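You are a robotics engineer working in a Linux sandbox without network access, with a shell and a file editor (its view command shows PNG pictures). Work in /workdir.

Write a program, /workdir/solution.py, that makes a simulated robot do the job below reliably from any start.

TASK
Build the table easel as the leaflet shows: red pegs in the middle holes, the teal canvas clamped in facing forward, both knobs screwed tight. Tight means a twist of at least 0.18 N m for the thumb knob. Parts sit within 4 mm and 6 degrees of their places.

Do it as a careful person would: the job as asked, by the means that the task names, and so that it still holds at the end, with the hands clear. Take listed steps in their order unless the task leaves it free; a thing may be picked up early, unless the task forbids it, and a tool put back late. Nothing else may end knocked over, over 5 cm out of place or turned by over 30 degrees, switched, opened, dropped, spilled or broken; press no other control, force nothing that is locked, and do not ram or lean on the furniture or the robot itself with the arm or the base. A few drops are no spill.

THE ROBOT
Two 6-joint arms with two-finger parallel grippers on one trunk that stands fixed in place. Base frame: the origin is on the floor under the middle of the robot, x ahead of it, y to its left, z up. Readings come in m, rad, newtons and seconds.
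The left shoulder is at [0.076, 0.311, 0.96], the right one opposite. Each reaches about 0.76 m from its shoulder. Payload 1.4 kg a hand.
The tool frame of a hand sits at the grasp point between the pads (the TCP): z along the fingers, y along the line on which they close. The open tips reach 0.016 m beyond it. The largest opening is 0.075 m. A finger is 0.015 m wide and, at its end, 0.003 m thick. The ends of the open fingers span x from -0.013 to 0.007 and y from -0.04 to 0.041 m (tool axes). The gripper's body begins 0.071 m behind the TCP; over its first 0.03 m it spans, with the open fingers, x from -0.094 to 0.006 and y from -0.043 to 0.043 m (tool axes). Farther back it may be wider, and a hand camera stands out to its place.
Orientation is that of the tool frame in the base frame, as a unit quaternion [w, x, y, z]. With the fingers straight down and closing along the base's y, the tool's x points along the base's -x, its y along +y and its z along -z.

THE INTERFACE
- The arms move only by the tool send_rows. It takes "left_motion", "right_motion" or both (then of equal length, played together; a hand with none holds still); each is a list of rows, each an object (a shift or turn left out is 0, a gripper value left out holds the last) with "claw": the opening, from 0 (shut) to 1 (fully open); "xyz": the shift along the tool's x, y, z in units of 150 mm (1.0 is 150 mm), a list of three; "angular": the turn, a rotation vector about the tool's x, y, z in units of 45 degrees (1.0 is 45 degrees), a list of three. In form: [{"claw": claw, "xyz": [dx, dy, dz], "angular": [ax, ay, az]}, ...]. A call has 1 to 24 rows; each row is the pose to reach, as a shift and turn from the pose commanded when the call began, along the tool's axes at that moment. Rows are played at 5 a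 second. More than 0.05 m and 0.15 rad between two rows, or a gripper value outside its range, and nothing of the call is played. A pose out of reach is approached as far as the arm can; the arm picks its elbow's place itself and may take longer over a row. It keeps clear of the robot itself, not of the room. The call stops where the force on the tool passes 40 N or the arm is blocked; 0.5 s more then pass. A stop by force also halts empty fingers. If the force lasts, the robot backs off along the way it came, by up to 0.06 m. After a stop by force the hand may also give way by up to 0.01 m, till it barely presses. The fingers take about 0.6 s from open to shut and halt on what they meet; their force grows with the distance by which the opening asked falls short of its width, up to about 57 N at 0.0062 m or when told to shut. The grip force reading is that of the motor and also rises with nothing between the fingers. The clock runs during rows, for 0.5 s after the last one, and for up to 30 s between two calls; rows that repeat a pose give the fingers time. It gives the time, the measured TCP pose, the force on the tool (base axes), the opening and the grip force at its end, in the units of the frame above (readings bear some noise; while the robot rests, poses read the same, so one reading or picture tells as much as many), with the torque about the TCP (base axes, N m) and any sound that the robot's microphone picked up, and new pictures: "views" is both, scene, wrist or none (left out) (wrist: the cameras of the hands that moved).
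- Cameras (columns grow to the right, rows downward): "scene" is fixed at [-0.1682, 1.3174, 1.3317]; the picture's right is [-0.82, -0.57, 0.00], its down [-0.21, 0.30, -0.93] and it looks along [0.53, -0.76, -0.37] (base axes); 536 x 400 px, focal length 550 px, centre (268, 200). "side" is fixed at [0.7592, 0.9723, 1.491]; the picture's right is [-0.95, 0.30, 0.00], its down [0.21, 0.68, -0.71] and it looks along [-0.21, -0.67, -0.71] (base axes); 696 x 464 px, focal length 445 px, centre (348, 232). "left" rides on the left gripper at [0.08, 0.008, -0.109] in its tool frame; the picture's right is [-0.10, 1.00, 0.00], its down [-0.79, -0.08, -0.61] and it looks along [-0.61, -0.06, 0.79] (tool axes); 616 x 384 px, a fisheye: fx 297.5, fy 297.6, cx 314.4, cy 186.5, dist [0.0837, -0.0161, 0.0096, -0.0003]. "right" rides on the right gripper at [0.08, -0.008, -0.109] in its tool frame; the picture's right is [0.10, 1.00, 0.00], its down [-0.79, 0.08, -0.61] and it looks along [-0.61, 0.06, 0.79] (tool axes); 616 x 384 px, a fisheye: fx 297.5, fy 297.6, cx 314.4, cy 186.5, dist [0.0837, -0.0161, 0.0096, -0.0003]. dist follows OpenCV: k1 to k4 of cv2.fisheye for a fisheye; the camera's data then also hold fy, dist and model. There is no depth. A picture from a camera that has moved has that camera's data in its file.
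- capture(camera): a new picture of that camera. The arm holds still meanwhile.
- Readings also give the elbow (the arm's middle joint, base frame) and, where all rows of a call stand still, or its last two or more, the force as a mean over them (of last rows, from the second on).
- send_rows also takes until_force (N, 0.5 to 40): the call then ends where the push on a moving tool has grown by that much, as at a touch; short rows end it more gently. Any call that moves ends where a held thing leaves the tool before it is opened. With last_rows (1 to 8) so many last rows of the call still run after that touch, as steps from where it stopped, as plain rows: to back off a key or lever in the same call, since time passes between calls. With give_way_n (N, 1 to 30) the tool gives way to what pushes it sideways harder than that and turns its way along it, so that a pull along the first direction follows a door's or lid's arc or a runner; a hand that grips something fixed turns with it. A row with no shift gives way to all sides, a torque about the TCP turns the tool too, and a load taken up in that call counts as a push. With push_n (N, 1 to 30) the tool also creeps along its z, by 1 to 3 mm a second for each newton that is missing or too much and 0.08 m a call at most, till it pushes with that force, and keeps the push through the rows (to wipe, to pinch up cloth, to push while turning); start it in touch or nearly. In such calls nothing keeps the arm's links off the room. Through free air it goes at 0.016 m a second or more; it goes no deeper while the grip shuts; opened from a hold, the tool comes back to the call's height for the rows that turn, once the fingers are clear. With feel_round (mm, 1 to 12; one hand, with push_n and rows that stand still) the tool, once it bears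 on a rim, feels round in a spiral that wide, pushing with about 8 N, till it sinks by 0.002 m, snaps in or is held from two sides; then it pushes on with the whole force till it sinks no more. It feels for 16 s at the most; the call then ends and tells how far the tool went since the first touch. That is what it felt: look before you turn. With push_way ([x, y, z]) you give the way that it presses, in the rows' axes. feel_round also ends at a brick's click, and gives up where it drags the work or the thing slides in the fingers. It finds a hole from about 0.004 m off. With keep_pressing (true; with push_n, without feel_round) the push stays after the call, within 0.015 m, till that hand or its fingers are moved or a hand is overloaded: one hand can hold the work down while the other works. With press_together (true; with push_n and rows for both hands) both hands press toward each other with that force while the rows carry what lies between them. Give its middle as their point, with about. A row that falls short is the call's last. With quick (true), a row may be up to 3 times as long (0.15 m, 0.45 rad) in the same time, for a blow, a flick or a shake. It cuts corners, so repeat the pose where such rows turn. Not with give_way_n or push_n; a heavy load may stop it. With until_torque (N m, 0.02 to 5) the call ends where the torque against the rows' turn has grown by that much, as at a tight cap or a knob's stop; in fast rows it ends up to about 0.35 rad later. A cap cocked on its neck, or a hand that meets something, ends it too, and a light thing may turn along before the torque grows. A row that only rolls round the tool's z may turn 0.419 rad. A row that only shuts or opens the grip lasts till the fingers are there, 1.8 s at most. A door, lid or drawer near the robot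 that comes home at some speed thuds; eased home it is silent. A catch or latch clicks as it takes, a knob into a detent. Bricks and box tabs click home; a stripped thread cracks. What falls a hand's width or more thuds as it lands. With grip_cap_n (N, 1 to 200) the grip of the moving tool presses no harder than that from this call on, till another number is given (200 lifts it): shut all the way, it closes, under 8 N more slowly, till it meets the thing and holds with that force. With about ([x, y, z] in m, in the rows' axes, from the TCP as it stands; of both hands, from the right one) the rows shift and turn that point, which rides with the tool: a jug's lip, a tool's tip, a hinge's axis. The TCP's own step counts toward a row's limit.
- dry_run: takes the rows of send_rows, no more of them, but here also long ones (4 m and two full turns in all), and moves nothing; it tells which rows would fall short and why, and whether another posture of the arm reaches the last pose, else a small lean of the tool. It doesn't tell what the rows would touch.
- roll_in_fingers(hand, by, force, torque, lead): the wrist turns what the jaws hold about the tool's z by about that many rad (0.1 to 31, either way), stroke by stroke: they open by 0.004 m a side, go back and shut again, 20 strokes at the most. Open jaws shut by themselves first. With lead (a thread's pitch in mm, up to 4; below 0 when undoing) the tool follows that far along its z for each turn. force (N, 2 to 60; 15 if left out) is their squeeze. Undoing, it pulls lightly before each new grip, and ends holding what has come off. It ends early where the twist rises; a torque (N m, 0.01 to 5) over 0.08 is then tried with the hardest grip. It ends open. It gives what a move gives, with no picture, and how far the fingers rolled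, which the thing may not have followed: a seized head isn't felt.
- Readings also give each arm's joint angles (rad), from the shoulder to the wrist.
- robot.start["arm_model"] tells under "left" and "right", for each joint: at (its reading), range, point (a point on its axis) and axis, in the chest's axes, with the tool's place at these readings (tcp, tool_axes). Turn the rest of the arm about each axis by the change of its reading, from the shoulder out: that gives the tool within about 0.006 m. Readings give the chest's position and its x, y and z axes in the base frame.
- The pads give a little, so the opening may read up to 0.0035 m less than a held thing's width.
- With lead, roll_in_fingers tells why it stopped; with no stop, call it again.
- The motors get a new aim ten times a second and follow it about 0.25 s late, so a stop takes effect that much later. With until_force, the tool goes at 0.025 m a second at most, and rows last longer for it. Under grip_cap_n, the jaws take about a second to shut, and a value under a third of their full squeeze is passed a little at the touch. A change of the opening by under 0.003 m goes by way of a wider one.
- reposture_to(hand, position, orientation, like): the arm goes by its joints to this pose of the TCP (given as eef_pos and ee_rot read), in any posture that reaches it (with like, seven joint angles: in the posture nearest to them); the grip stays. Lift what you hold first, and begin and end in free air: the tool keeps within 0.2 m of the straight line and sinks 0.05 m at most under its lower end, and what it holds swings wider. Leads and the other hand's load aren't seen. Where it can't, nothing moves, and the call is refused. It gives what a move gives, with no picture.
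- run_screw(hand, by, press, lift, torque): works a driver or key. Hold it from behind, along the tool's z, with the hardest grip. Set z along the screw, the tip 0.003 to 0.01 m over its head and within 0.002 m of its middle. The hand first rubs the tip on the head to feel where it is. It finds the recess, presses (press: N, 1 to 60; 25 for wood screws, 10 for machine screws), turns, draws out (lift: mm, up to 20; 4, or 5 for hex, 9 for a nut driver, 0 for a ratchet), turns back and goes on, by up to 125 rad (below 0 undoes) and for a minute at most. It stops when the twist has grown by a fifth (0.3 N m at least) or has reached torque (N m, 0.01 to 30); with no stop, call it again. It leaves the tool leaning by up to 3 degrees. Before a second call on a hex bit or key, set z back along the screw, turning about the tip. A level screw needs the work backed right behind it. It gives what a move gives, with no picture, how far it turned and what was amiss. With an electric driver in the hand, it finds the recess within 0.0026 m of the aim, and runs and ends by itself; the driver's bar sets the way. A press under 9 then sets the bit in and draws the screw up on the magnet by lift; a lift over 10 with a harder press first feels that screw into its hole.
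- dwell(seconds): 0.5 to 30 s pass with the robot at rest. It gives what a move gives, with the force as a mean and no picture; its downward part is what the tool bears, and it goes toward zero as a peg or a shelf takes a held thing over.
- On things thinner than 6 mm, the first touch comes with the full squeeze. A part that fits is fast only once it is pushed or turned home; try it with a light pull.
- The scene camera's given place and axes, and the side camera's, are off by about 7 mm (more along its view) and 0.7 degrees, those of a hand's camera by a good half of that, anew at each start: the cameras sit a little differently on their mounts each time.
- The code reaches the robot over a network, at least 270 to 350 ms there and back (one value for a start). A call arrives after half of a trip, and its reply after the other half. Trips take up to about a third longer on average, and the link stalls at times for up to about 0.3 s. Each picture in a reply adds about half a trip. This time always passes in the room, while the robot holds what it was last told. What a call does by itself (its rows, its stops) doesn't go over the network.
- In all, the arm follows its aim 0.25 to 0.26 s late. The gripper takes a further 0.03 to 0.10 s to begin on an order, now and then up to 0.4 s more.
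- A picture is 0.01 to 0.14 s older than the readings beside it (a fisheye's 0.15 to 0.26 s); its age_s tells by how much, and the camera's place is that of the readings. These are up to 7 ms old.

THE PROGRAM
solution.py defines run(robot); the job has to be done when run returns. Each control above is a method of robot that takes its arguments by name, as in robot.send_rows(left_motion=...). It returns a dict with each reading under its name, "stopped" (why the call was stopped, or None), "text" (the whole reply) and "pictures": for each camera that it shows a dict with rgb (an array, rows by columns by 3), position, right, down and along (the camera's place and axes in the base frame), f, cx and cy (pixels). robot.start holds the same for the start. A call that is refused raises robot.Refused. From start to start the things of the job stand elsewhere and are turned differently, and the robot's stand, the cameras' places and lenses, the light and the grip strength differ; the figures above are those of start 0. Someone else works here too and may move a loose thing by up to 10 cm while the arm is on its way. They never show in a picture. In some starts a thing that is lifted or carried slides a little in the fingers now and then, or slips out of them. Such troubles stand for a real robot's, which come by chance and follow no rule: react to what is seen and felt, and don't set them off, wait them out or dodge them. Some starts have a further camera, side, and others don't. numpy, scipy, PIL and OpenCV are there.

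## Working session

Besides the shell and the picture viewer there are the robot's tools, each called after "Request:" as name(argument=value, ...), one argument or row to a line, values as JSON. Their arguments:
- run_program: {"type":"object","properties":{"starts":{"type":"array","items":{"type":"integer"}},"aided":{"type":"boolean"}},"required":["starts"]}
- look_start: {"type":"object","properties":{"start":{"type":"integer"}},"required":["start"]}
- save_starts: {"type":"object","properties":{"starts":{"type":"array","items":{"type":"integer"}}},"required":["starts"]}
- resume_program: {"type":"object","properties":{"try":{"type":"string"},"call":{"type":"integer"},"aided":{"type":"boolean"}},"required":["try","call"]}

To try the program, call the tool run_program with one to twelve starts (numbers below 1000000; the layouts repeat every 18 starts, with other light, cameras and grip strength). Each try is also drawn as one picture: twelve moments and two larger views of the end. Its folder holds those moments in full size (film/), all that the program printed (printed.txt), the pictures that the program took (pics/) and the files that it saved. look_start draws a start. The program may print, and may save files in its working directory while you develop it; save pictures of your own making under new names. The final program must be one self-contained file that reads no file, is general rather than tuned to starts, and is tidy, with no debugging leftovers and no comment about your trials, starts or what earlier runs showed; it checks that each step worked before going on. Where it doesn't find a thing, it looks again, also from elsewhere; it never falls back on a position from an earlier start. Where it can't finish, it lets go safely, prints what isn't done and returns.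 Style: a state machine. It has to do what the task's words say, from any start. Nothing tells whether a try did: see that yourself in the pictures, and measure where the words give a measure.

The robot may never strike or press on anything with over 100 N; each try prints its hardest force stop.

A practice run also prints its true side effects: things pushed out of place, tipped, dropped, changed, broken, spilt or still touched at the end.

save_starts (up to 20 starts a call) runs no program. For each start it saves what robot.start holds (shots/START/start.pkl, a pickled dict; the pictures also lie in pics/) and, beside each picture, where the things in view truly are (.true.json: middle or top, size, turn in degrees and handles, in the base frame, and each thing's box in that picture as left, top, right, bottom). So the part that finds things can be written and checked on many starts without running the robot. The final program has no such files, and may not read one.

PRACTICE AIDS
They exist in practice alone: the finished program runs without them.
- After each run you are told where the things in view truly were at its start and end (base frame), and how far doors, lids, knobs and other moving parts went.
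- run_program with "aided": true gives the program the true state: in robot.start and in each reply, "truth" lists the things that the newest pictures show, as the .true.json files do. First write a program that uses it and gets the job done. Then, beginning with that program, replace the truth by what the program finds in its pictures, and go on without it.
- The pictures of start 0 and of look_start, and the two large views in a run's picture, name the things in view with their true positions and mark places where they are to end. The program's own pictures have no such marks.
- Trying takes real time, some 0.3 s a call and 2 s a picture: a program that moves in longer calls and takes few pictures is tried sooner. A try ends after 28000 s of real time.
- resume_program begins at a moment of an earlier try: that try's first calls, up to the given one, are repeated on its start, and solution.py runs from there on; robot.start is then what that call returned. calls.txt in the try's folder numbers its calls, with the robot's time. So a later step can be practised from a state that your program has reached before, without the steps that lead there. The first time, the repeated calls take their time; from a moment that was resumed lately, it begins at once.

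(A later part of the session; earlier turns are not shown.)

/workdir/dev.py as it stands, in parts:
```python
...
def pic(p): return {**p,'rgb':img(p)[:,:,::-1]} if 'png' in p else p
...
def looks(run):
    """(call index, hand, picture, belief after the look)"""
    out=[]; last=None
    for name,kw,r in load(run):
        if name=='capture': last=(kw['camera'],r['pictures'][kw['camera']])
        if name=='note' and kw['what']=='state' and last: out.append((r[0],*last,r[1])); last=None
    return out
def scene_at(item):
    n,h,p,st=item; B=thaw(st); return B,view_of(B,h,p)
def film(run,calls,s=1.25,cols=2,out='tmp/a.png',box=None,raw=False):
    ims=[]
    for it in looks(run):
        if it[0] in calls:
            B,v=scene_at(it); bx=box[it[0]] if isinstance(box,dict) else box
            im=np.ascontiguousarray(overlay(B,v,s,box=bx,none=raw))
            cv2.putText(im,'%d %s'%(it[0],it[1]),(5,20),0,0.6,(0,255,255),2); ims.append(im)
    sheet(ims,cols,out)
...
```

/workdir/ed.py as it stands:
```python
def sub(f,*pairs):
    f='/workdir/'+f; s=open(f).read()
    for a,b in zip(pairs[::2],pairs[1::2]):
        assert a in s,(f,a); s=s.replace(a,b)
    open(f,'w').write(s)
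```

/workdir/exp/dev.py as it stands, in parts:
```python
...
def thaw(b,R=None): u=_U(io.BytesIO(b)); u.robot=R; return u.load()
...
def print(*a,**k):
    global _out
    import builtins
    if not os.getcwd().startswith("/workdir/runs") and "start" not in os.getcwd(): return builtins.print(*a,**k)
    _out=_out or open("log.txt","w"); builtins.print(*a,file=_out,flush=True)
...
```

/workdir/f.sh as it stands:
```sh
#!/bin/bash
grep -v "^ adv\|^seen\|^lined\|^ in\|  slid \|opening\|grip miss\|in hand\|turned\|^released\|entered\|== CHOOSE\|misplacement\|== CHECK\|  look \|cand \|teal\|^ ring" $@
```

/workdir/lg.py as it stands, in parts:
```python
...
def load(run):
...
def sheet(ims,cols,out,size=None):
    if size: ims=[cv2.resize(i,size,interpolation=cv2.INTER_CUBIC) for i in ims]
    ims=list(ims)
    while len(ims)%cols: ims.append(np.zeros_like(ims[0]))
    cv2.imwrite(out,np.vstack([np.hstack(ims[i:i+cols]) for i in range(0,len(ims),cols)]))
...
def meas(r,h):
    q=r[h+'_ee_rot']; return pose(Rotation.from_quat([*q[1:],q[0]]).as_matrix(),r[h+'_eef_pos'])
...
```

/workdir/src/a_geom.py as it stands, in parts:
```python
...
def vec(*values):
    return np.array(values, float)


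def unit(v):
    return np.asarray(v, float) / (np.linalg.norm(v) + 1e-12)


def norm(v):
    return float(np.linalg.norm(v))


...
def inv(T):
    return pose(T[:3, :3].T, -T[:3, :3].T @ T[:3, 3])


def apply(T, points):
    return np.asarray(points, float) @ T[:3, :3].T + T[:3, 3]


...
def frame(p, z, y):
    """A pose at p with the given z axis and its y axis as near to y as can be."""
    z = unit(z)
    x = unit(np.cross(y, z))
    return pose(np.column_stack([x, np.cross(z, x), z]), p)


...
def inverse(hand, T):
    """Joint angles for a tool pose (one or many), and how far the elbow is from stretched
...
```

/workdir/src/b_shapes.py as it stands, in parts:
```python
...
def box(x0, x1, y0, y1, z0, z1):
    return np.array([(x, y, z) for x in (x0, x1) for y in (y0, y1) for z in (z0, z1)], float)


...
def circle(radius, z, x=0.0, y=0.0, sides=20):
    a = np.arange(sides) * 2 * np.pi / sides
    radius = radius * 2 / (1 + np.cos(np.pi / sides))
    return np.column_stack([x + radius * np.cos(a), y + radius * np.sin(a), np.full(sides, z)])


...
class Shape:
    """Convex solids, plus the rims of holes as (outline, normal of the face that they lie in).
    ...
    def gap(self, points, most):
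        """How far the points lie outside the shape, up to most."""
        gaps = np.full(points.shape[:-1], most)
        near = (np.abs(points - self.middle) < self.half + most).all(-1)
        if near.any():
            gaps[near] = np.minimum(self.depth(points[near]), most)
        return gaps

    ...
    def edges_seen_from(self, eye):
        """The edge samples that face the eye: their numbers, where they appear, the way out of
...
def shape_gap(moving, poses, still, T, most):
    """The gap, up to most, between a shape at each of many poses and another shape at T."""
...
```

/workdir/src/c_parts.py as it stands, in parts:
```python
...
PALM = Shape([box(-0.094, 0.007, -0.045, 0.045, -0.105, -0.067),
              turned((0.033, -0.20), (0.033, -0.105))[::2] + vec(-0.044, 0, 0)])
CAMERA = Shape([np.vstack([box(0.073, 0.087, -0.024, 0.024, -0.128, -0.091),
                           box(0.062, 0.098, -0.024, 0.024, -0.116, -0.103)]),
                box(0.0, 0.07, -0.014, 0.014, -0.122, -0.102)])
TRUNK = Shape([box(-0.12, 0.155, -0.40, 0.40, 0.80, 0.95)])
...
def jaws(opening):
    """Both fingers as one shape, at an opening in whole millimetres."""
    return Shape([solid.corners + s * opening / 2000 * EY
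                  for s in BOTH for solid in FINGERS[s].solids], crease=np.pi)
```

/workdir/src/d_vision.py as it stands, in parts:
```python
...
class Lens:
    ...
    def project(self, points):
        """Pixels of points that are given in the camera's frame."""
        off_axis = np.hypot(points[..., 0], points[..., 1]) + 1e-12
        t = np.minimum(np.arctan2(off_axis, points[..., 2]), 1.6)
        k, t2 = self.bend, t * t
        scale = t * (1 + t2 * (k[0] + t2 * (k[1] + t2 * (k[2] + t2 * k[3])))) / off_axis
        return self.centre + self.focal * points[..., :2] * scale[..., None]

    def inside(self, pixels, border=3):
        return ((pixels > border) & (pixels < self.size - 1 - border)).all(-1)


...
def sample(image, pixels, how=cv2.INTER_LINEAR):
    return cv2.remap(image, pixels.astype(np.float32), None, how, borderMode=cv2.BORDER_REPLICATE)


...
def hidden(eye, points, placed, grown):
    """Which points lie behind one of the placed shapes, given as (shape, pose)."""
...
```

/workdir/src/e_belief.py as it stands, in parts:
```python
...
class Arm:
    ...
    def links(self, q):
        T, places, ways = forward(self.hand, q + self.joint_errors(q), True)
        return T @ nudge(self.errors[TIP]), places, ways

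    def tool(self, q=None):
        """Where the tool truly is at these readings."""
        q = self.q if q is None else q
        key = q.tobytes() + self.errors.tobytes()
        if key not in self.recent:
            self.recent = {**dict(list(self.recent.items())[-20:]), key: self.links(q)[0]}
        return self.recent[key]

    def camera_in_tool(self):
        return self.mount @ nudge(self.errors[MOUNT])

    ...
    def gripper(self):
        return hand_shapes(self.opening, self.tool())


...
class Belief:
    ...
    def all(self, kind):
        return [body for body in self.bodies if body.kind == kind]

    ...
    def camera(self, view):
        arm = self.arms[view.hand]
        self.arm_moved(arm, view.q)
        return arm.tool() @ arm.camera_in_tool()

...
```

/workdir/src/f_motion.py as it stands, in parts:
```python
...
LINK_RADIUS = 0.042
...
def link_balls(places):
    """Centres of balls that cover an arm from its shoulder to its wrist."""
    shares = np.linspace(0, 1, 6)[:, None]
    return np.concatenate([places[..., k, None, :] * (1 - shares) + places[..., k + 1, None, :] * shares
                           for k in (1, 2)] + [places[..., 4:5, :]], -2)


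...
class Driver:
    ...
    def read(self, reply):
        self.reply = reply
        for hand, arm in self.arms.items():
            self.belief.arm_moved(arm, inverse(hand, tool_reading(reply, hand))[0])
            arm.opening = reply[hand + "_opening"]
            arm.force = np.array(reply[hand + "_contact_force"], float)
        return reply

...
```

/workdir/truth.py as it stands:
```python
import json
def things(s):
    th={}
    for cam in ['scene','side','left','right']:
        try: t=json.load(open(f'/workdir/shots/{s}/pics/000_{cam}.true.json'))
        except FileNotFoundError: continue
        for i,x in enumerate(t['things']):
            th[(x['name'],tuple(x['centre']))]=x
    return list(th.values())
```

```bash
cd /workdir; for s in 106 92 99; do echo "#### $s"; ./f.sh runs/020_start$s/log.txt | cut -c1-200 | grep -v "^== SW\|  far"; done
```

```text
#### 106
== SURVEY upright 0 call 0 t 0 cpu 2
   plan knob 1 [7 9] to 705 177 0 worth 0.46
  take upright 1.43 left 60 skew 0 
   plan knob 1 [7 9] to 705 177 0 worth 0.47
  push knob left [  -2.6    9.7    0.0] 100 [ 733.3   80.6  749.9] [([0.739, 0.071, 0.75], 157.0, 0), ([0.498, 0.02, 0.75], 160.0, 0)]
  pushed [ 713.6  178.6  749.8] off [   6.2    1.4   -0.0   -0.0   -0.0   -0.0] [([0.72, 0.164, 0.75], 166.0, 0), ([0.498, 0.02, 0.75], 160.0, 0)] [   0.5   -1.2    0.2   -0.2   -0.2   -0.5]
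== PUT_DOWN upright 0 call 50 t 139 cpu 52
== FETCH upright 0 call 61 t 170 cpu 56
  fetch upright 0.95 False
  take upright 1.33 left 15 skew 0 
== FIT upright 0 call 69 t 185 cpu 57
end: t 263 done 1 of 12
#### 92
== SURVEY upright 0 call 0 t 0 cpu 1
   plan knob 2 [19  9] to 720 -289 -0 worth 0.47
  take upright 1.04 left 23 skew 0 [ 395.1  -76.0  747.0]
   plan knob 2 [19  9] to 720 -289 -0 worth 0.47
  take upright 1.38 right 60 skew 0 
   plan knob 2 [19  9] to 720 -289 -0 worth 0.47
  push knob right [   2.6   -9.7    0.0] 100 [ 744.3 -106.3  750.0] [([0.488, -0.248, 0.75], 5.0, 0), ([0.73, -0.102, 0.75], 158.0, 0)]
  pushed [ 770.1 -202.9  750.0] off [   0.0    0.0    0.0    0.0    0.0    0.0] [([0.488, -0.248, 0.75], 5.0, 0), ([0.763, -0.158, 0.75], 154.0, 0)] [  -0.5   -0.4    0.1   -0.0    0.2   -0.2]
== SEARCH upright 0 call 67 t 186 cpu 53
  search knob True [ 778.0 -162.4  750.0]  [([0.488, -0.248, 0.75], 5.0, 0), ([0.763, -0.158, 0.75], 154.0, 0)]
   plan knob 2 [17  7] to 734 -327 -0 worth 0.53
   plan knob 2 [18  7] to 714 -306 -0 worth 0.53
   plan knob 2 [19  4] to 720 -281 -0 worth 0.47
  push knob right [   2.6   -9.7    0.0] 50 [ 778.0 -162.4  750.0] [([0.488, -0.248, 0.75], 5.0, 0), ([0.763, -0.158, 0.75], 154.0, 0)]
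  pushed [ 791.0 -210.7  750.0] off [   0.0    0.0    0.0    0.0    0.0    0.0] [([0.488, -0.248, 0.75], 5.0, 0), ([0.779, -0.205, 0.75], 150.0, 0)] [  -0.3   -0.1    0.0   -0.0    0.1   -0.1]
== SEARCH upright 0 call 91 t 255 cpu 62
  search knob True [ 794.1 -207.3  750.0]  [([0.488, -0.248, 0.75], 5.0, 0), ([0.779, -0.205, 0.75], 150.0, 0)]
   plan knob 2 [17  2] to 736 -323 -0 worth 0.53
   plan knob 2 [16  1] to 720 -288 -0 worth 0.47
   plan knob 2 [15  4] to 714 -321 -0 worth 0.53
  push knob right [  -7.1   -7.1    0.0] 50 [ 794.3 -207.2  750.0] [([0.488, -0.248, 0.75], 5.0, 0), ([0.779, -0.205, 0.75], 150.0, 0)]
  pushed [ 759.0 -242.5  750.0] off [   0.0    0.0    0.0    0.0    0.0    0.0] [([0.488, -0.248, 0.75], 5.0, 0), ([0.745, -0.242, 0.75], 145.0, 0)] [  -0.2    0.2   -0.0    0.1    0.1   -0.1]
== SEARCH upright 0 call 110 t 308 cpu 72
  search canvas True [ 681.4  -69.6  796.7]  [([0.664, -0.068, 0.797], -89.0, 0)]
== SEARCH upright 0 call 120 t 342 cpu 77
  search knob True [ 760.1 -245.8  750.0]  [([0.488, -0.248, 0.75], 5.0, 0), ([0.745, -0.242, 0.75], 145.0, 0)]
   plan knob 1 [17  7] to 739 -323 -0 worth 0.52
  push knob right [  -2.6   -9.7    0.0] 80 [ 760.1 -245.8  750.0] [([0.488, -0.248, 0.75], 5.0, 0), ([0.745, -0.242, 0.75], 145.0, 0)]
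  pushed [ 739.4 -323.1  750.0] off [   0.0    0.0    0.0    0.0    0.0    0.0] [([0.488, -0.248, 0.75], 5.0, 0), ([0.725, -0.317, 0.75], 157.0, 0)] [  -0.0   -0.2    0.0   -0.0    0.0    0.0]
== SEARCH upright 0 call 142 t 402 cpu 83
  search knob True [ 740.2 -323.6  750.0]  [([0.488, -0.248, 0.75], 5.0, 0), ([0.725, -0.317, 0.75], 157.0, 0)]
== PUT_DOWN upright 0 call 148 t 416 cpu 88
== FETCH upright 0 call 156 t 435 cpu 91
  fetch upright 1.00 False
  take upright 1.38 left 19 skew 0 
== FIT upright 0 call 166 t 459 cpu 92
== SEARCH upright 0 call 191 t 509 cpu 97
  search canvas True [ 679.0  -70.5  796.7]  [([0.664, -0.068, 0.797], -89.0, 0)]
end: t 537 done 1 of 12
#### 99
== SURVEY upright 0 call 0 t 0 cpu 2
   plan knob 3 [6 9] to 676 246 0 worth 0.42
  take upright 1.12 left 59 skew 0 [ 370.1  369.4  747.0]
   plan knob 3 [19  9] to 679 -222 0 worth 0.54
  take upright 0.65 left 19 skew 0 [ 367.6  442.6  747.0]
   plan knob 3 [7 8] to 688 272 0 worth 0.42
  take upright 1.30 left 52 skew 0 
   plan knob 3 [17  8] to 669 -223 0 worth 0.54
  push knob left [  -2.6   -9.7    0.0] 90 [ 717.8   41.1  749.9] [([0.563, -0.288, 0.75], -9.0, 0), ([0.725, 0.026, 0.75], -164.0, 0)]
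  pushed [ 694.5  -45.8  749.9] off [   0.0    0.0    0.0    0.0    0.0    0.0] [([0.563, -0.288, 0.75], -9.0, 0), ([0.704, -0.062, 0.75], -169.0, 0)] [   0.5   -0.3   -0.1   -0.0   -0.2   -0.1]
== SEARCH upright 0 call 83 t 216 cpu 63
  search knob True [ 698.4  -48.6  750.0]  [([0.563, -0.288, 0.75], -9.0, 0), ([0.704, -0.062, 0.75], -169.0, 0)]
   plan knob 2 [19  9] to 679 -223 -0 worth 0.52
   plan knob 2 [18  8] to 675 -226 -0 worth 0.43
  push knob left [  -0.0  -10.0    0.0] 90 [ 701.4  -48.6  750.0] [([0.563, -0.288, 0.75], -9.0, 0), ([0.704, -0.062, 0.75], -169.0, 0)]
  pushed [ 701.4 -138.6  750.0] off [   0.0    0.0    0.0    0.0    0.0    0.0] [([0.563, -0.288, 0.75], -9.0, 0), ([0.677, -0.13, 0.75], -165.0, 0)] [  -0.2   -7.8   -0.2   -2.2    0.0   -0.3]
== SEARCH upright 0 call 109 t 296 cpu 76
  search canvas True [ 632.2  -61.7  796.6]  [([0.636, -0.075, 0.797], -96.0, 0)]
== SEARCH upright 0 call 119 t 328 cpu 80
  search knob True [ 675.3 -115.1  750.0]  [([0.563, -0.288, 0.75], -9.0, 0), ([0.677, -0.13, 0.75], -165.0, 0)]
== PUT_DOWN upright 0 call 130 t 365 cpu 87
== FETCH upright 0 call 138 t 384 cpu 88
  fetch upright 0.99 False
  take upright 1.32 left 17 skew 0 
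== FIT upright 0 call 146 t 399 cpu 90
end: t 504 done 1 of 12
```

```bash
cd /workdir; export OMP_NUM_THREADS=1 OPENBLAS_NUM_THREADS=1; cat lg.py | head -60; cat > moved.py <<'E'
# when did things truly move (aided runs)
import sys; from lg import *
run=sys.argv[1]; last={}; n=0
for name,kw,r in load(run):
    if name=='note': continue
    if name!='start': n+=1
    if isinstance(r,dict):
        for x in r.get('truth',[]):
            if len(sys.argv)>2 and not any(k in x['name'] for k in sys.argv[2:]): continue
            L=last.setdefault(x['name'],[]); v=(tuple(x['centre']),x['yaw'],x['tilt'])
            if v not in L: L.append(v); print(n,name,x['name'],v)
E
python3 moved.py 020_start106 canvas; grep -v "cand\|teal" runs/020_start106/log.txt | cut -c1-200 | head -70
```

```text
import pickle, cv2, numpy as np, glob, sys
def load(run):
    if isinstance(run,int) or run.isdigit(): run=glob.glob('/workdir/runs/%03d_*'%int(run))[0]
    if '/' not in run: run='/workdir/runs/'+run
    f=open(run+'/log.pkl','rb'); log=[]
    while True:
        try: x=pickle.load(f)
        except Exception: break
        log+=x if isinstance(x,list) else [x]
    return log
def img(p): return cv2.imdecode(np.frombuffer(p['png'],np.uint8),1)
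def pics(log):
    out=[]
    for i,(n,kw,r) in enumerate(log):
        if isinstance(r,dict) and 'pictures' in r:
            for c,p in r['pictures'].items(): out.append((i,c,p))
    return out
def sheet(ims,cols,out,size=None):
    if size: ims=[cv2.resize(i,size,interpolation=cv2.INTER_CUBIC) for i in ims]
    ims=list(ims)
    while len(ims)%cols: ims.append(np.zeros_like(ims[0]))
    cv2.imwrite(out,np.vstack([np.hstack(ims[i:i+cols]) for i in range(0,len(ims),cols)]))
sys.path.insert(0,'/workdir/src')
from a_geom import *
def meas(r,h):
    q=r[h+'_ee_rot']; return pose(Rotation.from_quat([*q[1:],q[0]]).as_matrix(),r[h+'_eef_pos'])
def commands(log):
    cmd={h:meas(log[0][2],h) for h in HANDS}
    for i,(n,kw,r) in enumerate(log):
        if isinstance(r,str): continue
        if n=='reposture_to':
            h=kw['hand'];q=kw['orientation'];cmd[h]=pose(Rotation.from_quat([*q[1:],q[0]]).as_matrix(),kw['position'])
        elif n=='send_rows':
            h=[k for k in kw if 'motion' in k][0][:-7]; row=kw[h+'_motion'][-1]
            cmd[h]=cmd[h]@pose(rotation(np.array(row.get('angular',[0,0,0]))*np.pi/4),np.array(row.get('xyz',[0,0,0]))*0.15)
        else: continue
        yield i,h,cmd[h],r
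np.set_printoptions(precision=1,suppress=True,linewidth=200,formatter={'float':lambda x:'%6.1f'%x})
def plot(series,w=220,h=220,title=''):
    im=np.full((h,w,3),255,np.uint8)
    X=np.concatenate([np.asarray(s[0],float) for s in series]);Y=np.concatenate([np.asarray(s[1],float) for s in series])
    x0,x1,y0,y1=X.min(),X.max()+1e-9,Y.min(),Y.max()+1e-9
    cols=[(200,0,0),(0,0,220),(0,150,0),(0,0,0),(200,0,200),(0,160,200)]
    for k,(x,y) in enumerate(series):
        p=np.c_[10+(np.asarray(x)-x0)/(x1-x0)*(w-20),h-10-(np.asarray(y)-y0)/(y1-y0)*(h-30)].astype(np.int32)
        cv2.polylines(im,[p],False,cols[k%6],1,cv2.LINE_AA)
        for q in p: cv2.circle(im,tuple(map(int,q)),1,cols[k%6],-1)
    cv2.putText(im,'%s y %.1f..%.1f'%(title,y0,y1),(2,12),0,0.4,(0,0,0))
    cv2.rectangle(im,(0,0),(w-1,h-1),(180,180,180))
    return im

def joints_from_reading(hand, reading):
    q, s = np.array(reading, float), SIDE[hand]
    return vec(-s * q[0], q[1], q[3], q[4], s * (q[5] - np.pi / 2), s * q[6])
0 start teal canvas ((0.571, 0.044, 0.797), -89.0, 0)
0 start canvas clamp ((0.36, 0.089, 0.748), -40.0, 0)
0 start canvas block ((0.571, 0.044, 0.753), -89.0, 0)
47 send_rows teal canvas ((0.567, 0.045, 0.798), -89.0, 6)
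== SURVEY upright 0 call 0 t 0 cpu 2
== CHOOSE upright 0 call 26 t 49 cpu 41
== SWEEP upright 0 call 26 t 49 cpu 41
  far [('knob', array([ 730.8,   80.3,  750.0]))]
   plan knob 1 [7 9] to 705 177 0 worth 0.46
  take upright 1.43 left 60 skew 0 
  look l 28 foo 0.85/184 lea 0.94/49 led 0.90/118 upr 0.95/92 upr 1.00/59
  look l 30 foo 0.82/170 lea 1.00/24 led 0.88/121 upr 0.94/90 upr 0.98/55
  grip miss [  -0.8    0.0   -0.7    0.0   -0.1   -0.2]
  opening 19.2
  look l 34 foo 0.82/187 lea 0.89/27 led 0.88/118 upr 0.97/77 upr 0.86/69
  in hand change [   0.6    1.2    0.1    0.4   -0.1    0.1]
== CHOOSE upright 0 call 34 t 93 cpu 46
== SWEEP upright 0 call 34 t 93 cpu 46
  far [('knob', array([ 731.1,   80.1,  750.0]))]
   plan knob 1 [7 9] to 705 177 0 worth 0.47
  look l 37 lea 0.56/9 upr 0.90/78
  look r 40 foo 0.95/10 lea 0.28/71 upr 0.76/78 can 0.64/62 can 0.97/9 peg 0.56/26 peg 0.78/24 kno 0.89/26
  look r 42 foo 0.95/10 upr 0.73/78 can 0.63/59 can 0.87/11 peg 0.55/27 peg 0.76/24 kno 0.89/26
  look r 44 foo 0.94/10 upr 0.86/93 can 0.61/58 can 0.91/10 peg 0.54/27 peg 0.75/24 kno 0.90/14
  push knob left [  -2.6    9.7    0.0] 100 [ 733.3   80.6  749.9] [([0.739, 0.071, 0.75], 157.0, 0), ([0.498, 0.02, 0.75], 160.0, 0)]
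  look r 50 foo 0.95/10 lea 0.23/56 upr 0.83/84 can 0.51/59 can 0.65/12 peg 0.56/26 peg 0.79/24 kno 0.85/20
  pushed [ 713.6  178.6  749.8] off [   6.2    1.4   -0.0   -0.0   -0.0   -0.0] [([0.72, 0.164, 0.75], 166.0, 0), ([0.498, 0.02, 0.75], 160.0, 0)] [   0.5   -1.2    0.2   -0.2   -0.2   -0.5]
== CHOOSE upright 0 call 50 t 139 cpu 50
== SWEEP upright 0 call 50 t 139 cpu 50
  far []
== CHOOSE upright 0 call 50 t 139 cpu 52
== PUT_DOWN upright 0 call 50 t 139 cpu 52
  look l 55 foo 0.91/164 upr 0.94/78 can 0.92/22 can 0.57/29
  look l 61 foo 0.92/161 upr 0.94/121 can 0.92/21 can 0.56/27 cla 0.59/4
== CHOOSE upright 0 call 61 t 170 cpu 56
== FETCH upright 0 call 61 t 170 cpu 56
  fetch upright 0.95 False
  take upright 1.33 left 15 skew 0 
  look l 63 foo 0.88/133 upr 0.98/165 upr 0.74/9
  look l 65 foo 0.84/138 upr 0.99/167
  grip miss [   0.4    0.7   -1.3   -0.1    0.1    0.1]
  opening 19.3
  look l 69 foo 0.89/142 upr 1.00/102 upr 0.83/11
  in hand change [  -0.1    0.7   -0.7    0.3    0.2    0.0]
== FIT upright 0 call 69 t 185 cpu 57
  look l 71 lea 0.78/111 upr 0.92/101 can 0.85/9 can 0.60/82
  look r 74 foo 0.60/117 lea 0.57/118 upr 0.77/161 cla 0.89/189
  look l 76 lea 0.73/111 upr 0.94/102 can 0.64/56
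  look r 77 foo 0.61/117 lea 0.57/110 upr 0.81/159 cla 0.88/189
lined [   3.2   -1.2    7.2    0.1   -0.2    0.2] bias [  -1.5    1.4    2.0   -3.6    1.1    1.1]
  look l 79 lea 0.71/111 upr 0.93/102 can 0.61/58
  look r 80 foo 0.62/115 lea 0.56/110 upr 0.84/158 can 0.57/6 cla 0.87/188
lined [   0.9   -1.0    5.5    0.1   -0.1   -0.0] bias [  -2.5   -0.2    2.8   -3.2    3.3    1.4]
 in [  -1.0    0.7   35.2   -0.0   -0.1    0.0]
 adv 31.2 [  -1.2    0.5   32.3   -0.2   -0.3   -0.2]
 adv 27.8 [  -0.1    0.5   27.6    0.1   -0.2   -0.1]
  look l 84 foo 0.95/43 lea 0.70/113 upr 0.93/95 can 0.83/14 can 0.50/67
  look r 85 foo 0.62/109 lea 0.56/110 upr 0.83/152 can 0.58/6 cla 0.88/187
seen [  -0.1   -0.4   29.3    0.1   -0.5   -0.3] [([0.49, 0.244, 0.917], -85.0, 12), ([0.444, 0.506, 0.747], -90.0, 90)]
  entered upright 0 [  -0.1   -0.4]
 adv 24.3 [  -0.5   -0.5   26.2   -0.2   -0.3   -0.4]
 adv 18.2 [  -0.3   -1.0   20.8   -0.4   -0.3   -0.4]
 adv 15.8 [   0.0   -1.3   18.5   -0.4   -0.4   -0.1]
 adv 13.5 [  -0.4   -1.5   17.1   -0.4   -0.3   -0.1]
 adv 12.1 [  -0.3   -1.9   16.4   -0.6   -0.0   -0.0]
 adv 11.4 [  -0.3   -2.1   14.4   -0.6    0.0   -0.0]
 adv 9.4 [  -0.6   -2.1   12.7   -0.7    0.0    0.1]
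 adv 7.7 [  -0.2   -2.3   11.2   -0.7    0.0   -0.0]
 adv 6.2 [  -0.7   -2.1    9.7   -0.6    0.0    0.1]
 adv 4.7 [   0.1   -2.2    8.2   -0.6   -0.1    0.1]
 adv 3.2 [  -0.2   -2.1    6.1   -0.5   -0.1    0.1]
 adv 1.1 [  -0.5   -2.5    4.5   -0.6    0.1    0.1]
 adv -0.5 [  -1.0   -2.3    2.4   -0.7    0.0   -0.0]
 adv -2.6 [  -0.8   -2.1   -0.3   -0.6    0.1    0.1]
```

```bash
cd /workdir; export OMP_NUM_THREADS=1 OPENBLAS_NUM_THREADS=1; cat > t19.py <<'E'
exec(open("/workdir/dev.py").read())
run='020_start106'
L=[x for x in load(run) if x[0]!='note']
it=[i for i in looks(run) if i[0]==44][0]; B=thaw(it[3]); c=B.all('canvas')[0]; a=B.arms['left']
print(c.middle*1e3)
for n in range(44,50):
    name,kw,r=L[n]
    if name!='send_rows': continue
    q=inverse('left',meas(r,'left'))[0]; T,places,_=a.links(q[None])
    print(n,len(kw.get('left_motion',[])),T[0,:3,3]*1e3,T[0,:3,2]*10,T[0,:3,0]*10,[round(1e3*shape_gap(s,T,c.shape,c.pose,0.1)[0],1) for s in (jaws(19),PALM,CAMERA)],1e3*(c.shape.gap(apply(inv(c.pose),link_balls(places)),0.2).min()-LINK_RADIUS), r['left_contact_force'])
film(run,[44,50],s=1.3)
E
python3 t19.py
```

```text
[ 563.8   50.7  797.1]
45 7 [ 729.9   46.4  902.9] [   9.7    2.6    0.0] [   0.1   -0.0  -10.0] [np.float64(73.0), np.float64(46.8), np.float64(28.1)] 57.327341839901976 [-4.1, 2.5, -0.6]
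46 24 [ 709.1  107.7  901.6] [   9.7    2.4    0.1] [   0.1   -0.1  -10.0] [np.float64(70.2), np.float64(44.4), np.float64(10.2)] 54.65043797708682 [-0.2, -0.5, -0.6]
47 18 [ 701.3  145.8  900.8] [   9.7    2.5    0.1] [   0.1   -0.1  -10.0] [np.float64(65.8), np.float64(44.2), np.float64(5.3)] 54.497117518668055 [-0.4, -1.3, -0.8]
48 9 [ 703.2  143.1  901.0] [   9.7    2.6    0.0] [   0.0    0.0  -10.0] [np.float64(67.3), np.float64(45.3), np.float64(5.5)] 55.649048284216036 [-3.4, 1.9, 0.5]
49 6 [ 704.2  144.9  929.2] [   9.7    2.6   -0.0] [  -0.1    0.0  -10.0] [np.float64(75.4), np.float64(74.1), np.float64(6.1)] 85.1722391869725 [0.6, -0.1, -1.9]
```

View /workdir/tmp/a.png

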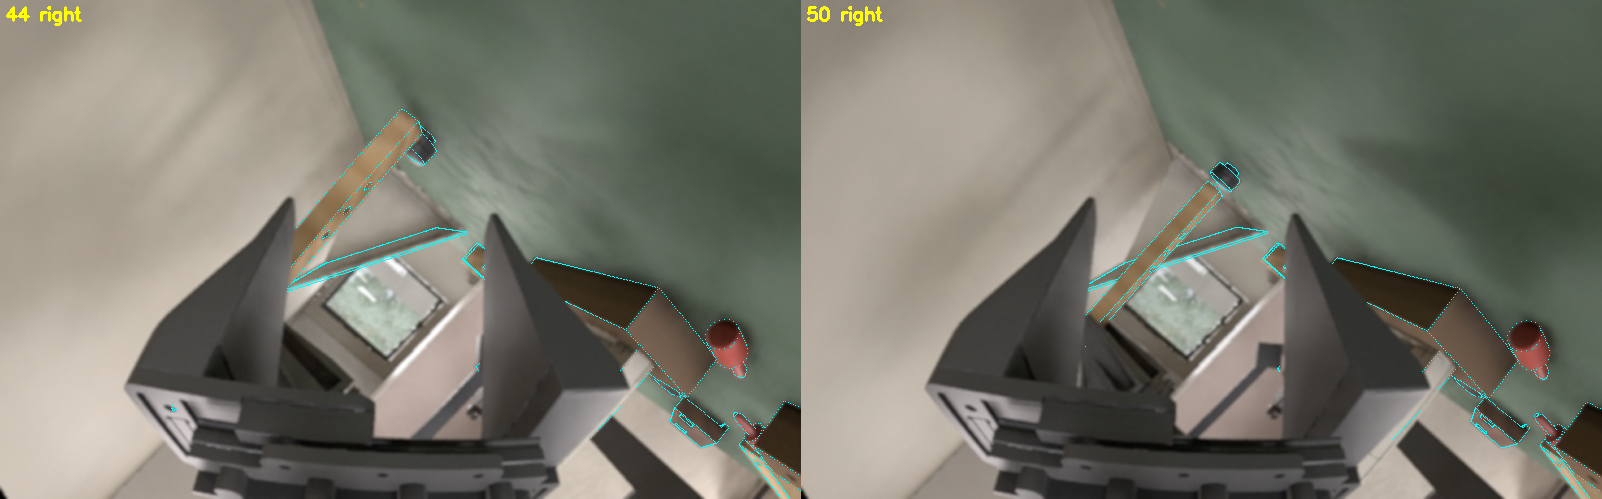

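```bash
cd /workdir; export OMP_NUM_THREADS=1 OPENBLAS_NUM_THREADS=1; cat > t19.py <<'E'
exec(open("/workdir/dev.py").read())
C_=[]
for s in (90,92,97,99,101,103,104,106,107,91):
  run='020_start%d'%s
  for it in looks(run):
    B=thaw(it[3]); a=B.arms[it[1]]; o=[x for x in B.arms.values() if x is not a][0]; C=a.tool()@a.camera_in_tool()
    P=apply(o.tool(),vec(0.08,0,-0.115)); c=apply(inv(C),P)
    if c[2]<0.02 or not a.lens.inside(a.lens.project(c),25) or hidden(C[:3,3],P[None],a.gripper(),0.01)[0]: continue
    d=unit(apply(inv(o.tool()),C[:3,3])-vec(0.08,0,-0.115))
    if d[0]>-0.4: C_.append((norm(c)*(2-abs(d[1])),d,run,it))
C_.sort(key=lambda x:x[0]); ch=[]
for c in C_:
    if all(norm(c[1]-o[1])>0.15 for o in ch): ch.append(c)
ims=[]; px=380; size=0.2
for _,d,run,it in ch[:8]:
    B,v=scene_at(it); a=B.arms[it[1]]; o=[x for x in B.arms.values() if x is not a][0]; C=B.camera(v); eye=C[:3,3]; T=o.tool(); P=apply(T,vec(0.05,0,-0.115)); dist=norm(P-eye)
    F=frame(eye,P-eye,T[:3,2]); u=(np.arange(px)-px/2+.5)/px*size
    G=np.dstack([*np.meshgrid(u,u),np.full((px,px),dist)])
    im=sample(np.array(pic(it[2])['rgb'],np.float32),v.project(apply(inv(C)@F,G)),cv2.INTER_LANCZOS4); im=np.ascontiguousarray((255*(im[:,:,::-1]/255).clip(0,1)**0.6).astype(np.uint8))
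    for sh in (CAMERA,PALM):
        kk,Q,_,_=sh.edges_seen_from(apply(inv(T),eye)); Q=apply(inv(F)@T,Q)
        for x,y in Q[::2,:2]/Q[::2,2:]*dist/size*px+px/2: cv2.circle(im,(int(x),int(y)),0,(255,255,0),-1)
    cv2.putText(im,'%s %d %s'%(run[9:],it[0],d.round(1)),(3,12),0,0.4,(0,255,255)); ims.append(im)
sheet(ims,4,'tmp/a.png')
E
python3 t19.py
```

```text
(no output)
```

View /workdir/tmp/a.png

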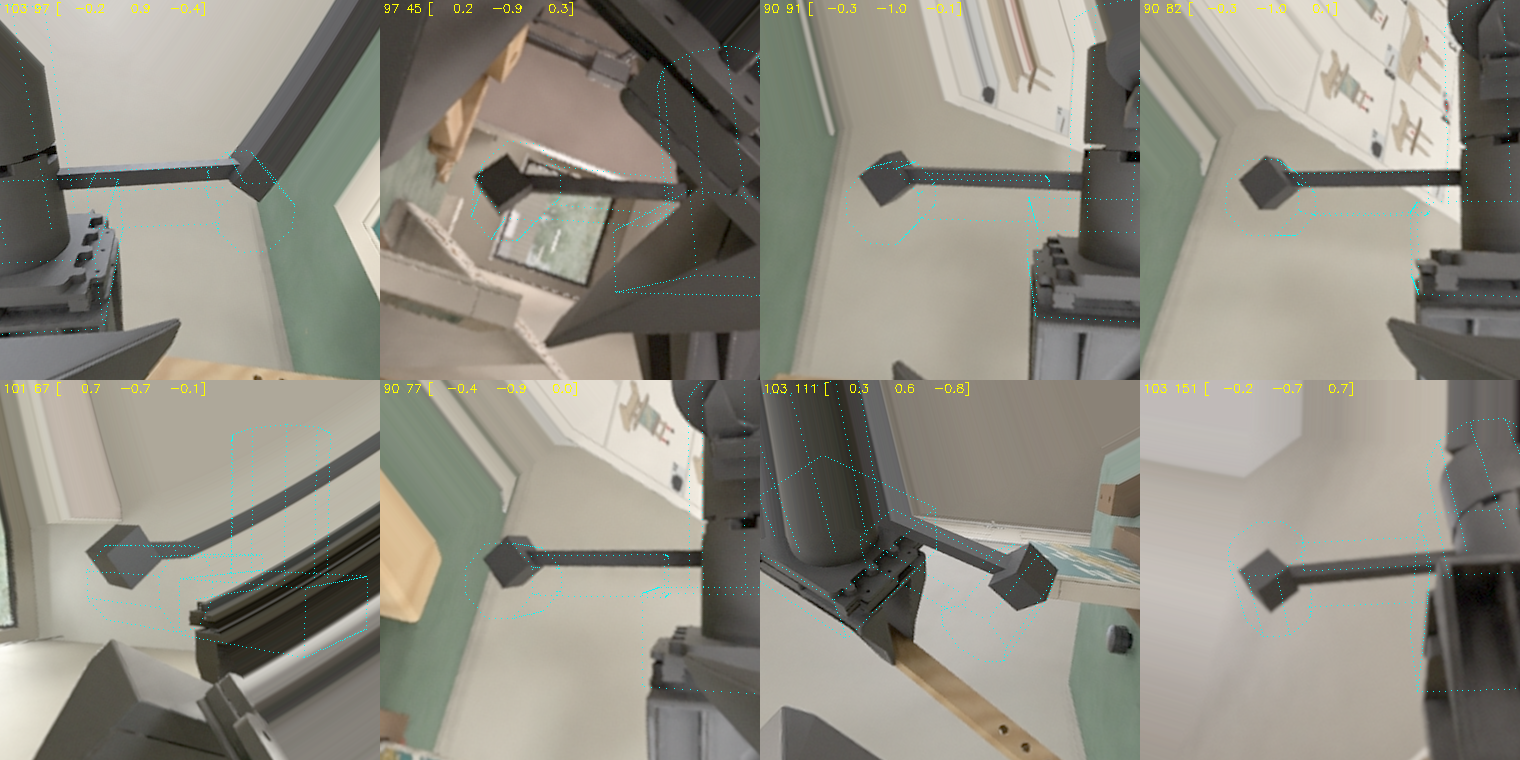

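```bash
cd /workdir; PYTHONPATH=. python3 - <<'E'
from ed import sub
sub('src/c_parts.py','''CAMERA = Shape([np.vstack([box(0.073, 0.087, -0.024, 0.024, -0.128, -0.091),
                           box(0.062, 0.098, -0.024, 0.024, -0.116, -0.103)]),
                box(0.0, 0.07, -0.014, 0.014, -0.122, -0.102)])''','''CAMERA = Shape([np.vstack([box(0.076, 0.088, -0.024, 0.024, -0.142, -0.093),
                           box(0.065, 0.103, -0.024, 0.024, -0.128, -0.109)]),
                box(-0.02, 0.07, -0.014, 0.014, -0.132, -0.110)])''')
E
for s in 90 97 101 103 104; do echo "#### $s"; ./f.sh runs/020_start$s/log.txt | cut -c1-200 | grep -v "^== SW\|  far\|  fetch"; done;  for s in 96 100 107 91; do grep -h "SEARCH\|Trouble" runs/020_start$s/log.txt; done
```

```text
#### 90
== SURVEY upright 0 call 0 t 0 cpu 2
   plan knob 1 [17  7] to 706 -169 -0 worth 0.42
  take upright 1.04 left 21 skew 0 [ 368.3  386.2  747.0]
   plan knob 1 [17  7] to 706 -169 0 worth 0.42
  take upright 1.30 left 60 skew 0 
   plan knob 1 [17  7] to 706 -169 0 worth 0.42
  push knob left [  -2.6   -9.7    0.0] 80 [ 728.6  -89.4  750.1] [([0.742, -0.078, 0.75], 180.0, 0), ([0.509, -0.267, 0.75], -110.0, 0)]
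  pushed [ 708.2 -163.2  750.1] off [   0.3    3.4   -0.0   -0.0    0.0    0.0] [([0.721, -0.155, 0.75], 175.0, 0), ([0.509, -0.267, 0.75], -110.0, 0)] [  -0.0   -0.9    0.2    0.0   -0.1   -1.6]
   plan peg 2 [0 9] to 687 183 108 worth 0.52
   plan peg 2 [0 2] to 693 164 108 worth 0.45
  push peg left [  -3.1    9.5    0.0] 30 [ 732.0   39.7  747.0] [([0.74, 0.046, 0.747], 112.0, 90), ([0.578, -0.293, 0.747], -1.0, 90)]
  pushed [ 718.0   69.1  746.9] off [   2.3   -0.0   -4.1    0.0    2.0   -0.0] [([0.728, 0.077, 0.747], -69.0, 90), ([0.578, -0.293, 0.747], -1.0, 90)] [   0.5    0.5    0.0    0.2   -0.2    0.3]
   plan peg 1 [0 9] to 685 164 110 worth 0.50
  push peg left [  -3.5    9.4    0.0] 100 [ 718.5   68.7  746.9] [([0.728, 0.077, 0.747], -69.0, 90), ([0.578, -0.293, 0.747], -1.0, 90)]
  pushed [ 684.9  162.9  746.9] off [  -0.0   -0.0    1.0    0.0   -0.2    0.0] [([0.693, 0.17, 0.747], 111.0, 90), ([0.578, -0.293, 0.747], -1.0, 90)] [   0.4   -0.5    0.0   -0.1   -0.1    0.1]
== PUT_DOWN upright 0 call 99 t 268 cpu 68
== FETCH upright 0 call 110 t 299 cpu 71
  take upright 1.34 left 15 skew 0 
== FIT upright 0 call 118 t 313 cpu 72
end: t 364 done 1 of 12
#### 97
== SURVEY upright 0 call 0 t 0 cpu 2
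   plan canvas block 1 [11  5] to 728 130 -121 worth 2.93
  take upright 1.44 left 54 skew 0 
   plan canvas block 1 [11  5] to 728 130 -121 worth 2.95
  push canvas block left [  -9.8    2.0    0.0] 30 [ 762.3  117.5  752.8] [([0.767, 0.116, 0.753], -102.0, 0)]
  pushed [ 745.3  123.2  752.8] off [   2.0    0.4   -0.0   -0.0    0.0    0.5] [([0.751, 0.12, 0.753], -111.0, 0)] [   0.5   -0.8    0.6   -0.1   -0.1    0.3]
   plan canvas block 1 [11  3] to 725 137 -124 worth 2.53
  push canvas block left [  -9.3    3.6    0.0] 30 [ 745.8  121.1  752.8] [([0.751, 0.12, 0.753], -111.0, 0)]
  pushed [ 729.7  127.7  752.8] off [   3.6    1.5   -0.0   -0.0    0.0   -0.7] [([0.735, 0.128, 0.753], -121.0, 0)] [   0.4   -0.2    0.2    0.0   -0.1    0.0]
   plan canvas block 1 [0 0] to 724 119 -121 worth 2.90
  push canvas block left [  -5.2   -8.5    0.0] 10 [ 728.9  128.0  752.8] [([0.735, 0.128, 0.753], -121.0, 0)]
  pushed [ 727.3  125.5  752.8] off [  -7.0   -0.1    0.0    0.0   -0.0    0.2] [([0.734, 0.127, 0.753], -121.0, 0)] [   0.3    0.4    0.4    0.2   -0.1   -0.2]
   plan peg 1 [2 2] to 681 -202 2 worth 0.34
   plan peg 1 [2 2] to 681 -202 2 worth 0.34
   plan peg 1 [2 2] to 681 -202 2 worth 0.34
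== FETCH upright 0 call 92 t 269 cpu 79
  take upright 1.25 left 5 skew 0 
== FIT upright 0 call 100 t 291 cpu 79
end: t 336 done 1 of 12
#### 101
== SURVEY upright 0 call 0 t 0 cpu 2
   plan rail 3 [5 5] to 651 -157 61 worth 0.46
  take upright 1.08 left 60 skew 0 [ 328.5  371.2  747.0]
   plan rail 2 [5 6] to 690 -72 61 worth 0.17
  take upright 1.28 left 51 skew 0 
   plan rail 2 [5 6] to 689 -72 61 worth 0.17
  push rail left [  -9.8   -1.8    0.0] 70 [ 720.5  -57.7  746.0] [([0.718, -0.05, 0.746], -80.0, 0)]
  pushed [ 683.7  -55.6  746.0] off [  11.8    2.1    0.0   -0.0    0.0   -2.3] [([0.683, -0.048, 0.746], -112.0, 0)] [  -0.0   -1.2   -0.4   -0.5    0.0   -0.7]
   plan rail 2 [10  1] to 654 -142 60 worth 0.48
  push rail left [   9.2   -3.9    0.0] 20 [ 685.0  -54.5  746.0] [([0.683, -0.048, 0.746], -112.0, 0)]
  pushed [ 700.5  -62.5  745.9] off [  -0.1   -0.5   -0.0    0.0   -0.0   -6.6] [([0.699, -0.056, 0.746], -125.0, 0)] [   0.3   -0.6   -0.1   -0.2   -0.1   -0.0]
   plan rail 1 [6 5] to 665 -111 54 worth 0.40
  push rail left [  -5.9   -8.1    0.0] 60 [ 698.9  -63.0  745.9] [([0.699, -0.056, 0.746], -125.0, 0)]
  pushed [ 665.9 -112.6  745.9] off [   0.4   -2.5   -0.0   -0.0   -0.0    0.4] [([0.667, -0.105, 0.746], -125.0, 0)] [   0.5    1.4    0.3    0.4   -0.1    0.3]
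== PUT_DOWN upright 0 call 98 t 264 cpu 75
== FETCH upright 0 call 108 t 294 cpu 78
  take upright 0.86 left 2 skew 0 
== FIT upright 0 call 117 t 314 cpu 80
end: t 358 done 1 of 12
#### 103
== SURVEY upright 0 call 0 t 0 cpu 2
   plan peg 1 [0 7] to 658 -333 157 worth 0.32
  take upright 1.10 left 21 skew 0 [ 340.8   -3.1  747.0]
   plan peg 1 [0 7] to 658 -333 157 worth 0.32
  take upright 1.41 right 56 skew 0 
   plan peg 1 [0 7] to 658 -333 157 worth 0.32
  push peg right [  -9.2    4.0    0.0] 80 [ 730.9 -366.4  747.0] [([0.53, -0.17, 0.747], 43.0, 90), ([0.735, -0.366, 0.747], 160.0, 90)]
  pushed [ 657.4 -334.8  747.0] off [   0.0    0.0    0.0    0.0    0.0    0.0] [([0.53, -0.17, 0.747], 43.0, 90), ([0.659, -0.331, 0.747], 156.0, 90)] [  -0.0   -3.6    0.9   -0.5    0.1    0.3]
== SEARCH upright 0 call 76 t 224 cpu 71
  search peg True [ 650.7 -331.9  747.0]  [([0.53, -0.17, 0.747], 43.0, 90), ([0.659, -0.331, 0.747], 156.0, 90)]
   plan clamp 2 [7 6] to 705 9 135 worth 0.40
  push clamp right [   9.6    2.8    0.0] 70 [ 696.8  -34.9  748.4] [([0.704, -0.035, 0.748], 106.0, 0)]
  pushed [ 733.5  -15.2  748.4] off [   1.9   -2.3    0.0    0.0   -0.0    2.1] [([0.741, -0.015, 0.748], 137.0, 0)] [  -0.0    0.2   -0.1   -0.0    0.0    0.1]
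   plan clamp 1 [0 3] to 704 12 137 worth 0.41
  push clamp right [  -7.4    6.8    0.0] 40 [ 735.9  -15.6  748.2] [([0.741, -0.015, 0.748], 137.0, 0)]
  pushed [ 713.7   12.5  748.2] off [  -4.7   -5.6   -0.1   -0.0    0.0   -0.2] [([0.719, 0.013, 0.748], 137.0, 0)] [  -0.0   -0.2   -0.0   -0.0    0.0    0.0]
== PUT_DOWN upright 0 call 111 t 330 cpu 92
== FETCH upright 0 call 121 t 360 cpu 96
  take upright 1.34 right 17 skew 0 
== FIT upright 0 call 129 t 376 cpu 97
end: t 446 done 1 of 12
#### 104
== SURVEY upright 0 call 0 t 0 cpu 2
   plan canvas block 1 [11  8] to 700 136 -132 worth 2.16
  take upright 1.43 left 59 skew 0 
   plan canvas block 1 [11  8] to 700 137 -132 worth 2.13
  push canvas block left [  -9.8    2.2    0.0] 30 [ 748.4  118.9  752.8] [([0.756, 0.113, 0.753], -103.0, 0)]
  pushed [ 731.8  127.1  752.8] off [   0.0    0.0    0.0    0.0    0.0    0.0] [([0.743, 0.117, 0.753], -111.0, 0)] [   0.1   -1.0    0.6   -0.2   -0.0    0.1]
== SEARCH upright 0 call 48 t 132 cpu 51
  search canvas block True [ 734.7  124.1  752.9]  [([0.743, 0.117, 0.753], -111.0, 0)]
   plan canvas block 1 [11  4] to 709 140 -126 worth 2.32
  push canvas block left [  -9.4    3.4    0.0] 30 [ 734.7  124.1  752.9] [([0.743, 0.117, 0.753], -111.0, 0)]
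  pushed [ 719.3  134.3  752.9] off [   0.0    0.0    0.0    0.0    0.0    0.0] [([0.727, 0.125, 0.753], -121.0, 0)] [   0.1   -0.1    0.0   -0.0   -0.0    0.1]
== SEARCH upright 0 call 69 t 202 cpu 64
  search canvas block True [ 720.8  133.8  753.0]  [([0.727, 0.125, 0.753], -121.0, 0)]
== PUT_DOWN upright 0 call 82 t 250 cpu 74
== FETCH upright 0 call 92 t 279 cpu 77
  take upright 0.88 left 17 skew 0 
== FIT upright 1 call 100 t 294 cpu 79
end: t 393 done 1 of 12
```

```bash
cd /workdir; grep -v "cand\|teal\|look" runs/020_start97/log.txt | cut -c1-200 | sed -n 28,52p; grep "look" runs/020_start92/log.txt | cut -c1-200 | sed -n 8,50p
```

```text
== CHOOSE upright 0 call 82 t 232 cpu 61
== SWEEP upright 0 call 82 t 232 cpu 61
  far [('peg', array([ 711.0, -198.7,  747.0]))]
   plan peg 1 [2 2] to 681 -202 2 worth 0.34
== CHOOSE upright 0 call 92 t 269 cpu 71
== SWEEP upright 0 call 92 t 269 cpu 71
  far [('peg', array([ 711.0, -198.5,  747.0]))]
   plan peg 1 [2 2] to 681 -202 2 worth 0.34
   plan peg 1 [2 2] to 681 -202 2 worth 0.34
== CHOOSE upright 0 call 92 t 269 cpu 79
== FETCH upright 0 call 92 t 269 cpu 79
  fetch upright 1.00 False
  take upright 1.25 left 5 skew 0 
  grip miss [   0.6    0.6   -1.1    0.0    0.1   -0.1]
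  opening 19.0
  in hand change [   0.5    1.7    0.3    1.0   -0.3    0.2]
== FIT upright 0 call 100 t 291 cpu 79
lined [   0.9    1.0    6.8    0.0    0.1    0.1] bias [  -0.8    3.9   -1.9   -2.5    0.5   -1.0]
 in [   1.4    0.8   31.9    0.6   -0.1   -0.1]
 adv 27.9 [   1.6    1.2   21.4    0.8   -0.0    0.2]
seen [   0.3    0.1   22.6    0.7   -0.1    0.2] [([0.562, 0.281, 0.91], -88.0, 13), ([0.541, 0.466, 0.747], -91.0, 90)]
  entered upright 0 [  -0.3   -0.1]
 adv 17.6 [  -0.1   -0.5   15.4    0.2   -0.1    0.0]
 adv 7.4 [   0.4   -0.1    4.3    0.7   -0.0    0.2]
 adv -3.0 [   0.2   -0.7   -0.6   -0.3    0.1    0.1]
  look r 53 upr 0.97/91 can 0.95/77 can 0.78/65 rai 1.00/76 cup 0.97/4 peg 0.91/32 kno 0.63/37
  look r 56 lea 0.58/83 upr 0.92/91 can 0.68/10
  look r 57 lea 0.63/82 upr 0.93/91 can 0.72/10
  look r 59 lea 0.59/79 upr 0.92/91 can 0.81/16
  look r 61 lea 0.53/46 upr 0.80/26 can 0.02/74
  look r 67 lea 0.62/51 upr 0.93/91 can 0.84/20
  look r 69 upr 0.95/90 peg 0.94/56
  look r 71 foo 0.91/106 upr 0.96/90 can 0.87/71 can 0.86/65 rai 0.94/46 peg 0.98/22
  look l 75 foo 0.89/18 can 0.88/79 can 0.96/60 rai 0.97/40
  look r 80 lea 0.05/39 upr 0.93/90 can 0.56/23
  look r 81 lea 0.05/39 upr 0.93/90 can 0.55/23
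  look r 83 lea 0.03/35 upr 0.92/90 can 0.52/27
  look r 85 upr 0.92/90 can 0.15/71
  look r 91 lea 0.07/24 upr 0.94/90 can 0.28/25
  look r 93 lea 0.54/35 upr 0.97/90 can 0.89/36 can 1.00/9 peg 0.83/68
  look r 95 upr 0.96/90 can 0.90/20 can 0.99/50 peg 0.94/9 peg 0.95/28
  look r 97 foo 0.95/36 upr 0.95/91 can 0.80/115 can 0.97/56 peg 1.00/5 peg 0.95/31 kno 0.98/12
  look r 99 lea 0.16/90 upr 0.95/91
  look r 100 lea 0.17/89 upr 0.95/91
  look r 102 lea 0.63/90 upr 0.95/91
  look r 104 lea 0.61/110 upr 0.95/91 can 0.22/53
  look r 110 lea 0.62/78 upr 0.96/92 can 0.05/21
  look r 112 foo 0.96/98 lea 0.65/69 upr 0.96/91 can 0.90/76 can 0.92/18 rai 0.97/37
  look r 115 lea 0.56/69 upr 0.96/86 can 0.87/123 can 0.64/54 rai 0.85/35
  look l 120 foo 0.90/49 can 0.94/30 can 0.92/51 rai 1.00/68 peg 0.97/60
  look r 124 upr 0.97/91
  look r 127 upr 0.88/91 can 0.93/50 can 0.93/26 peg 0.98/79 cup 1.00/25 peg 0.99/8
  look r 129 lea 0.60/49 upr 0.95/86 can 0.75/15 can 1.00/12 peg 0.99/27 cup 1.00/5
  look r 131 upr 0.92/91
  look r 132 upr 0.92/91
  look r 134 upr 0.93/91
  look r 136 upr 0.93/91 can 0.54/9
  look r 142 upr 0.92/91
  look r 144 upr 0.92/91 peg 0.97/21 peg 0.96/20
  look r 146 upr 0.92/91 peg 0.88/14 cup 1.00/16
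  look r 148 upr 0.91/91 can 0.87/32 can 0.98/51 peg 0.99/23 cup 0.94/23 kno 0.90/16
  look r 150 upr 0.96/91 can 0.93/80 can 0.78/68 rai 0.99/79 peg 0.94/31 kno 0.64/34
  look r 156 upr 0.96/134 can 0.96/68 can 0.73/64 rai 0.98/89 peg 0.97/11 peg 0.93/30 kno 0.59/22
  look l 159 foo 0.91/120 lea 0.88/20 led 0.97/138 upr 0.99/173 cla 0.86/131
  look l 161 foo 0.90/109 lea 0.91/17 led 0.98/144 upr 1.00/168 cla 0.84/121
  look l 166 foo 0.90/122 lea 0.93/19 led 0.97/152 upr 0.97/121 cla 0.82/137
  look l 168 foo 0.75/9 lea 0.59/77 upr 0.87/122 can 1.00/4 can 0.52/48
  look r 171 foo 0.87/171 lea 0.77/16 upr 0.87/155 cla 0.92/35 cup 0.88/23
```

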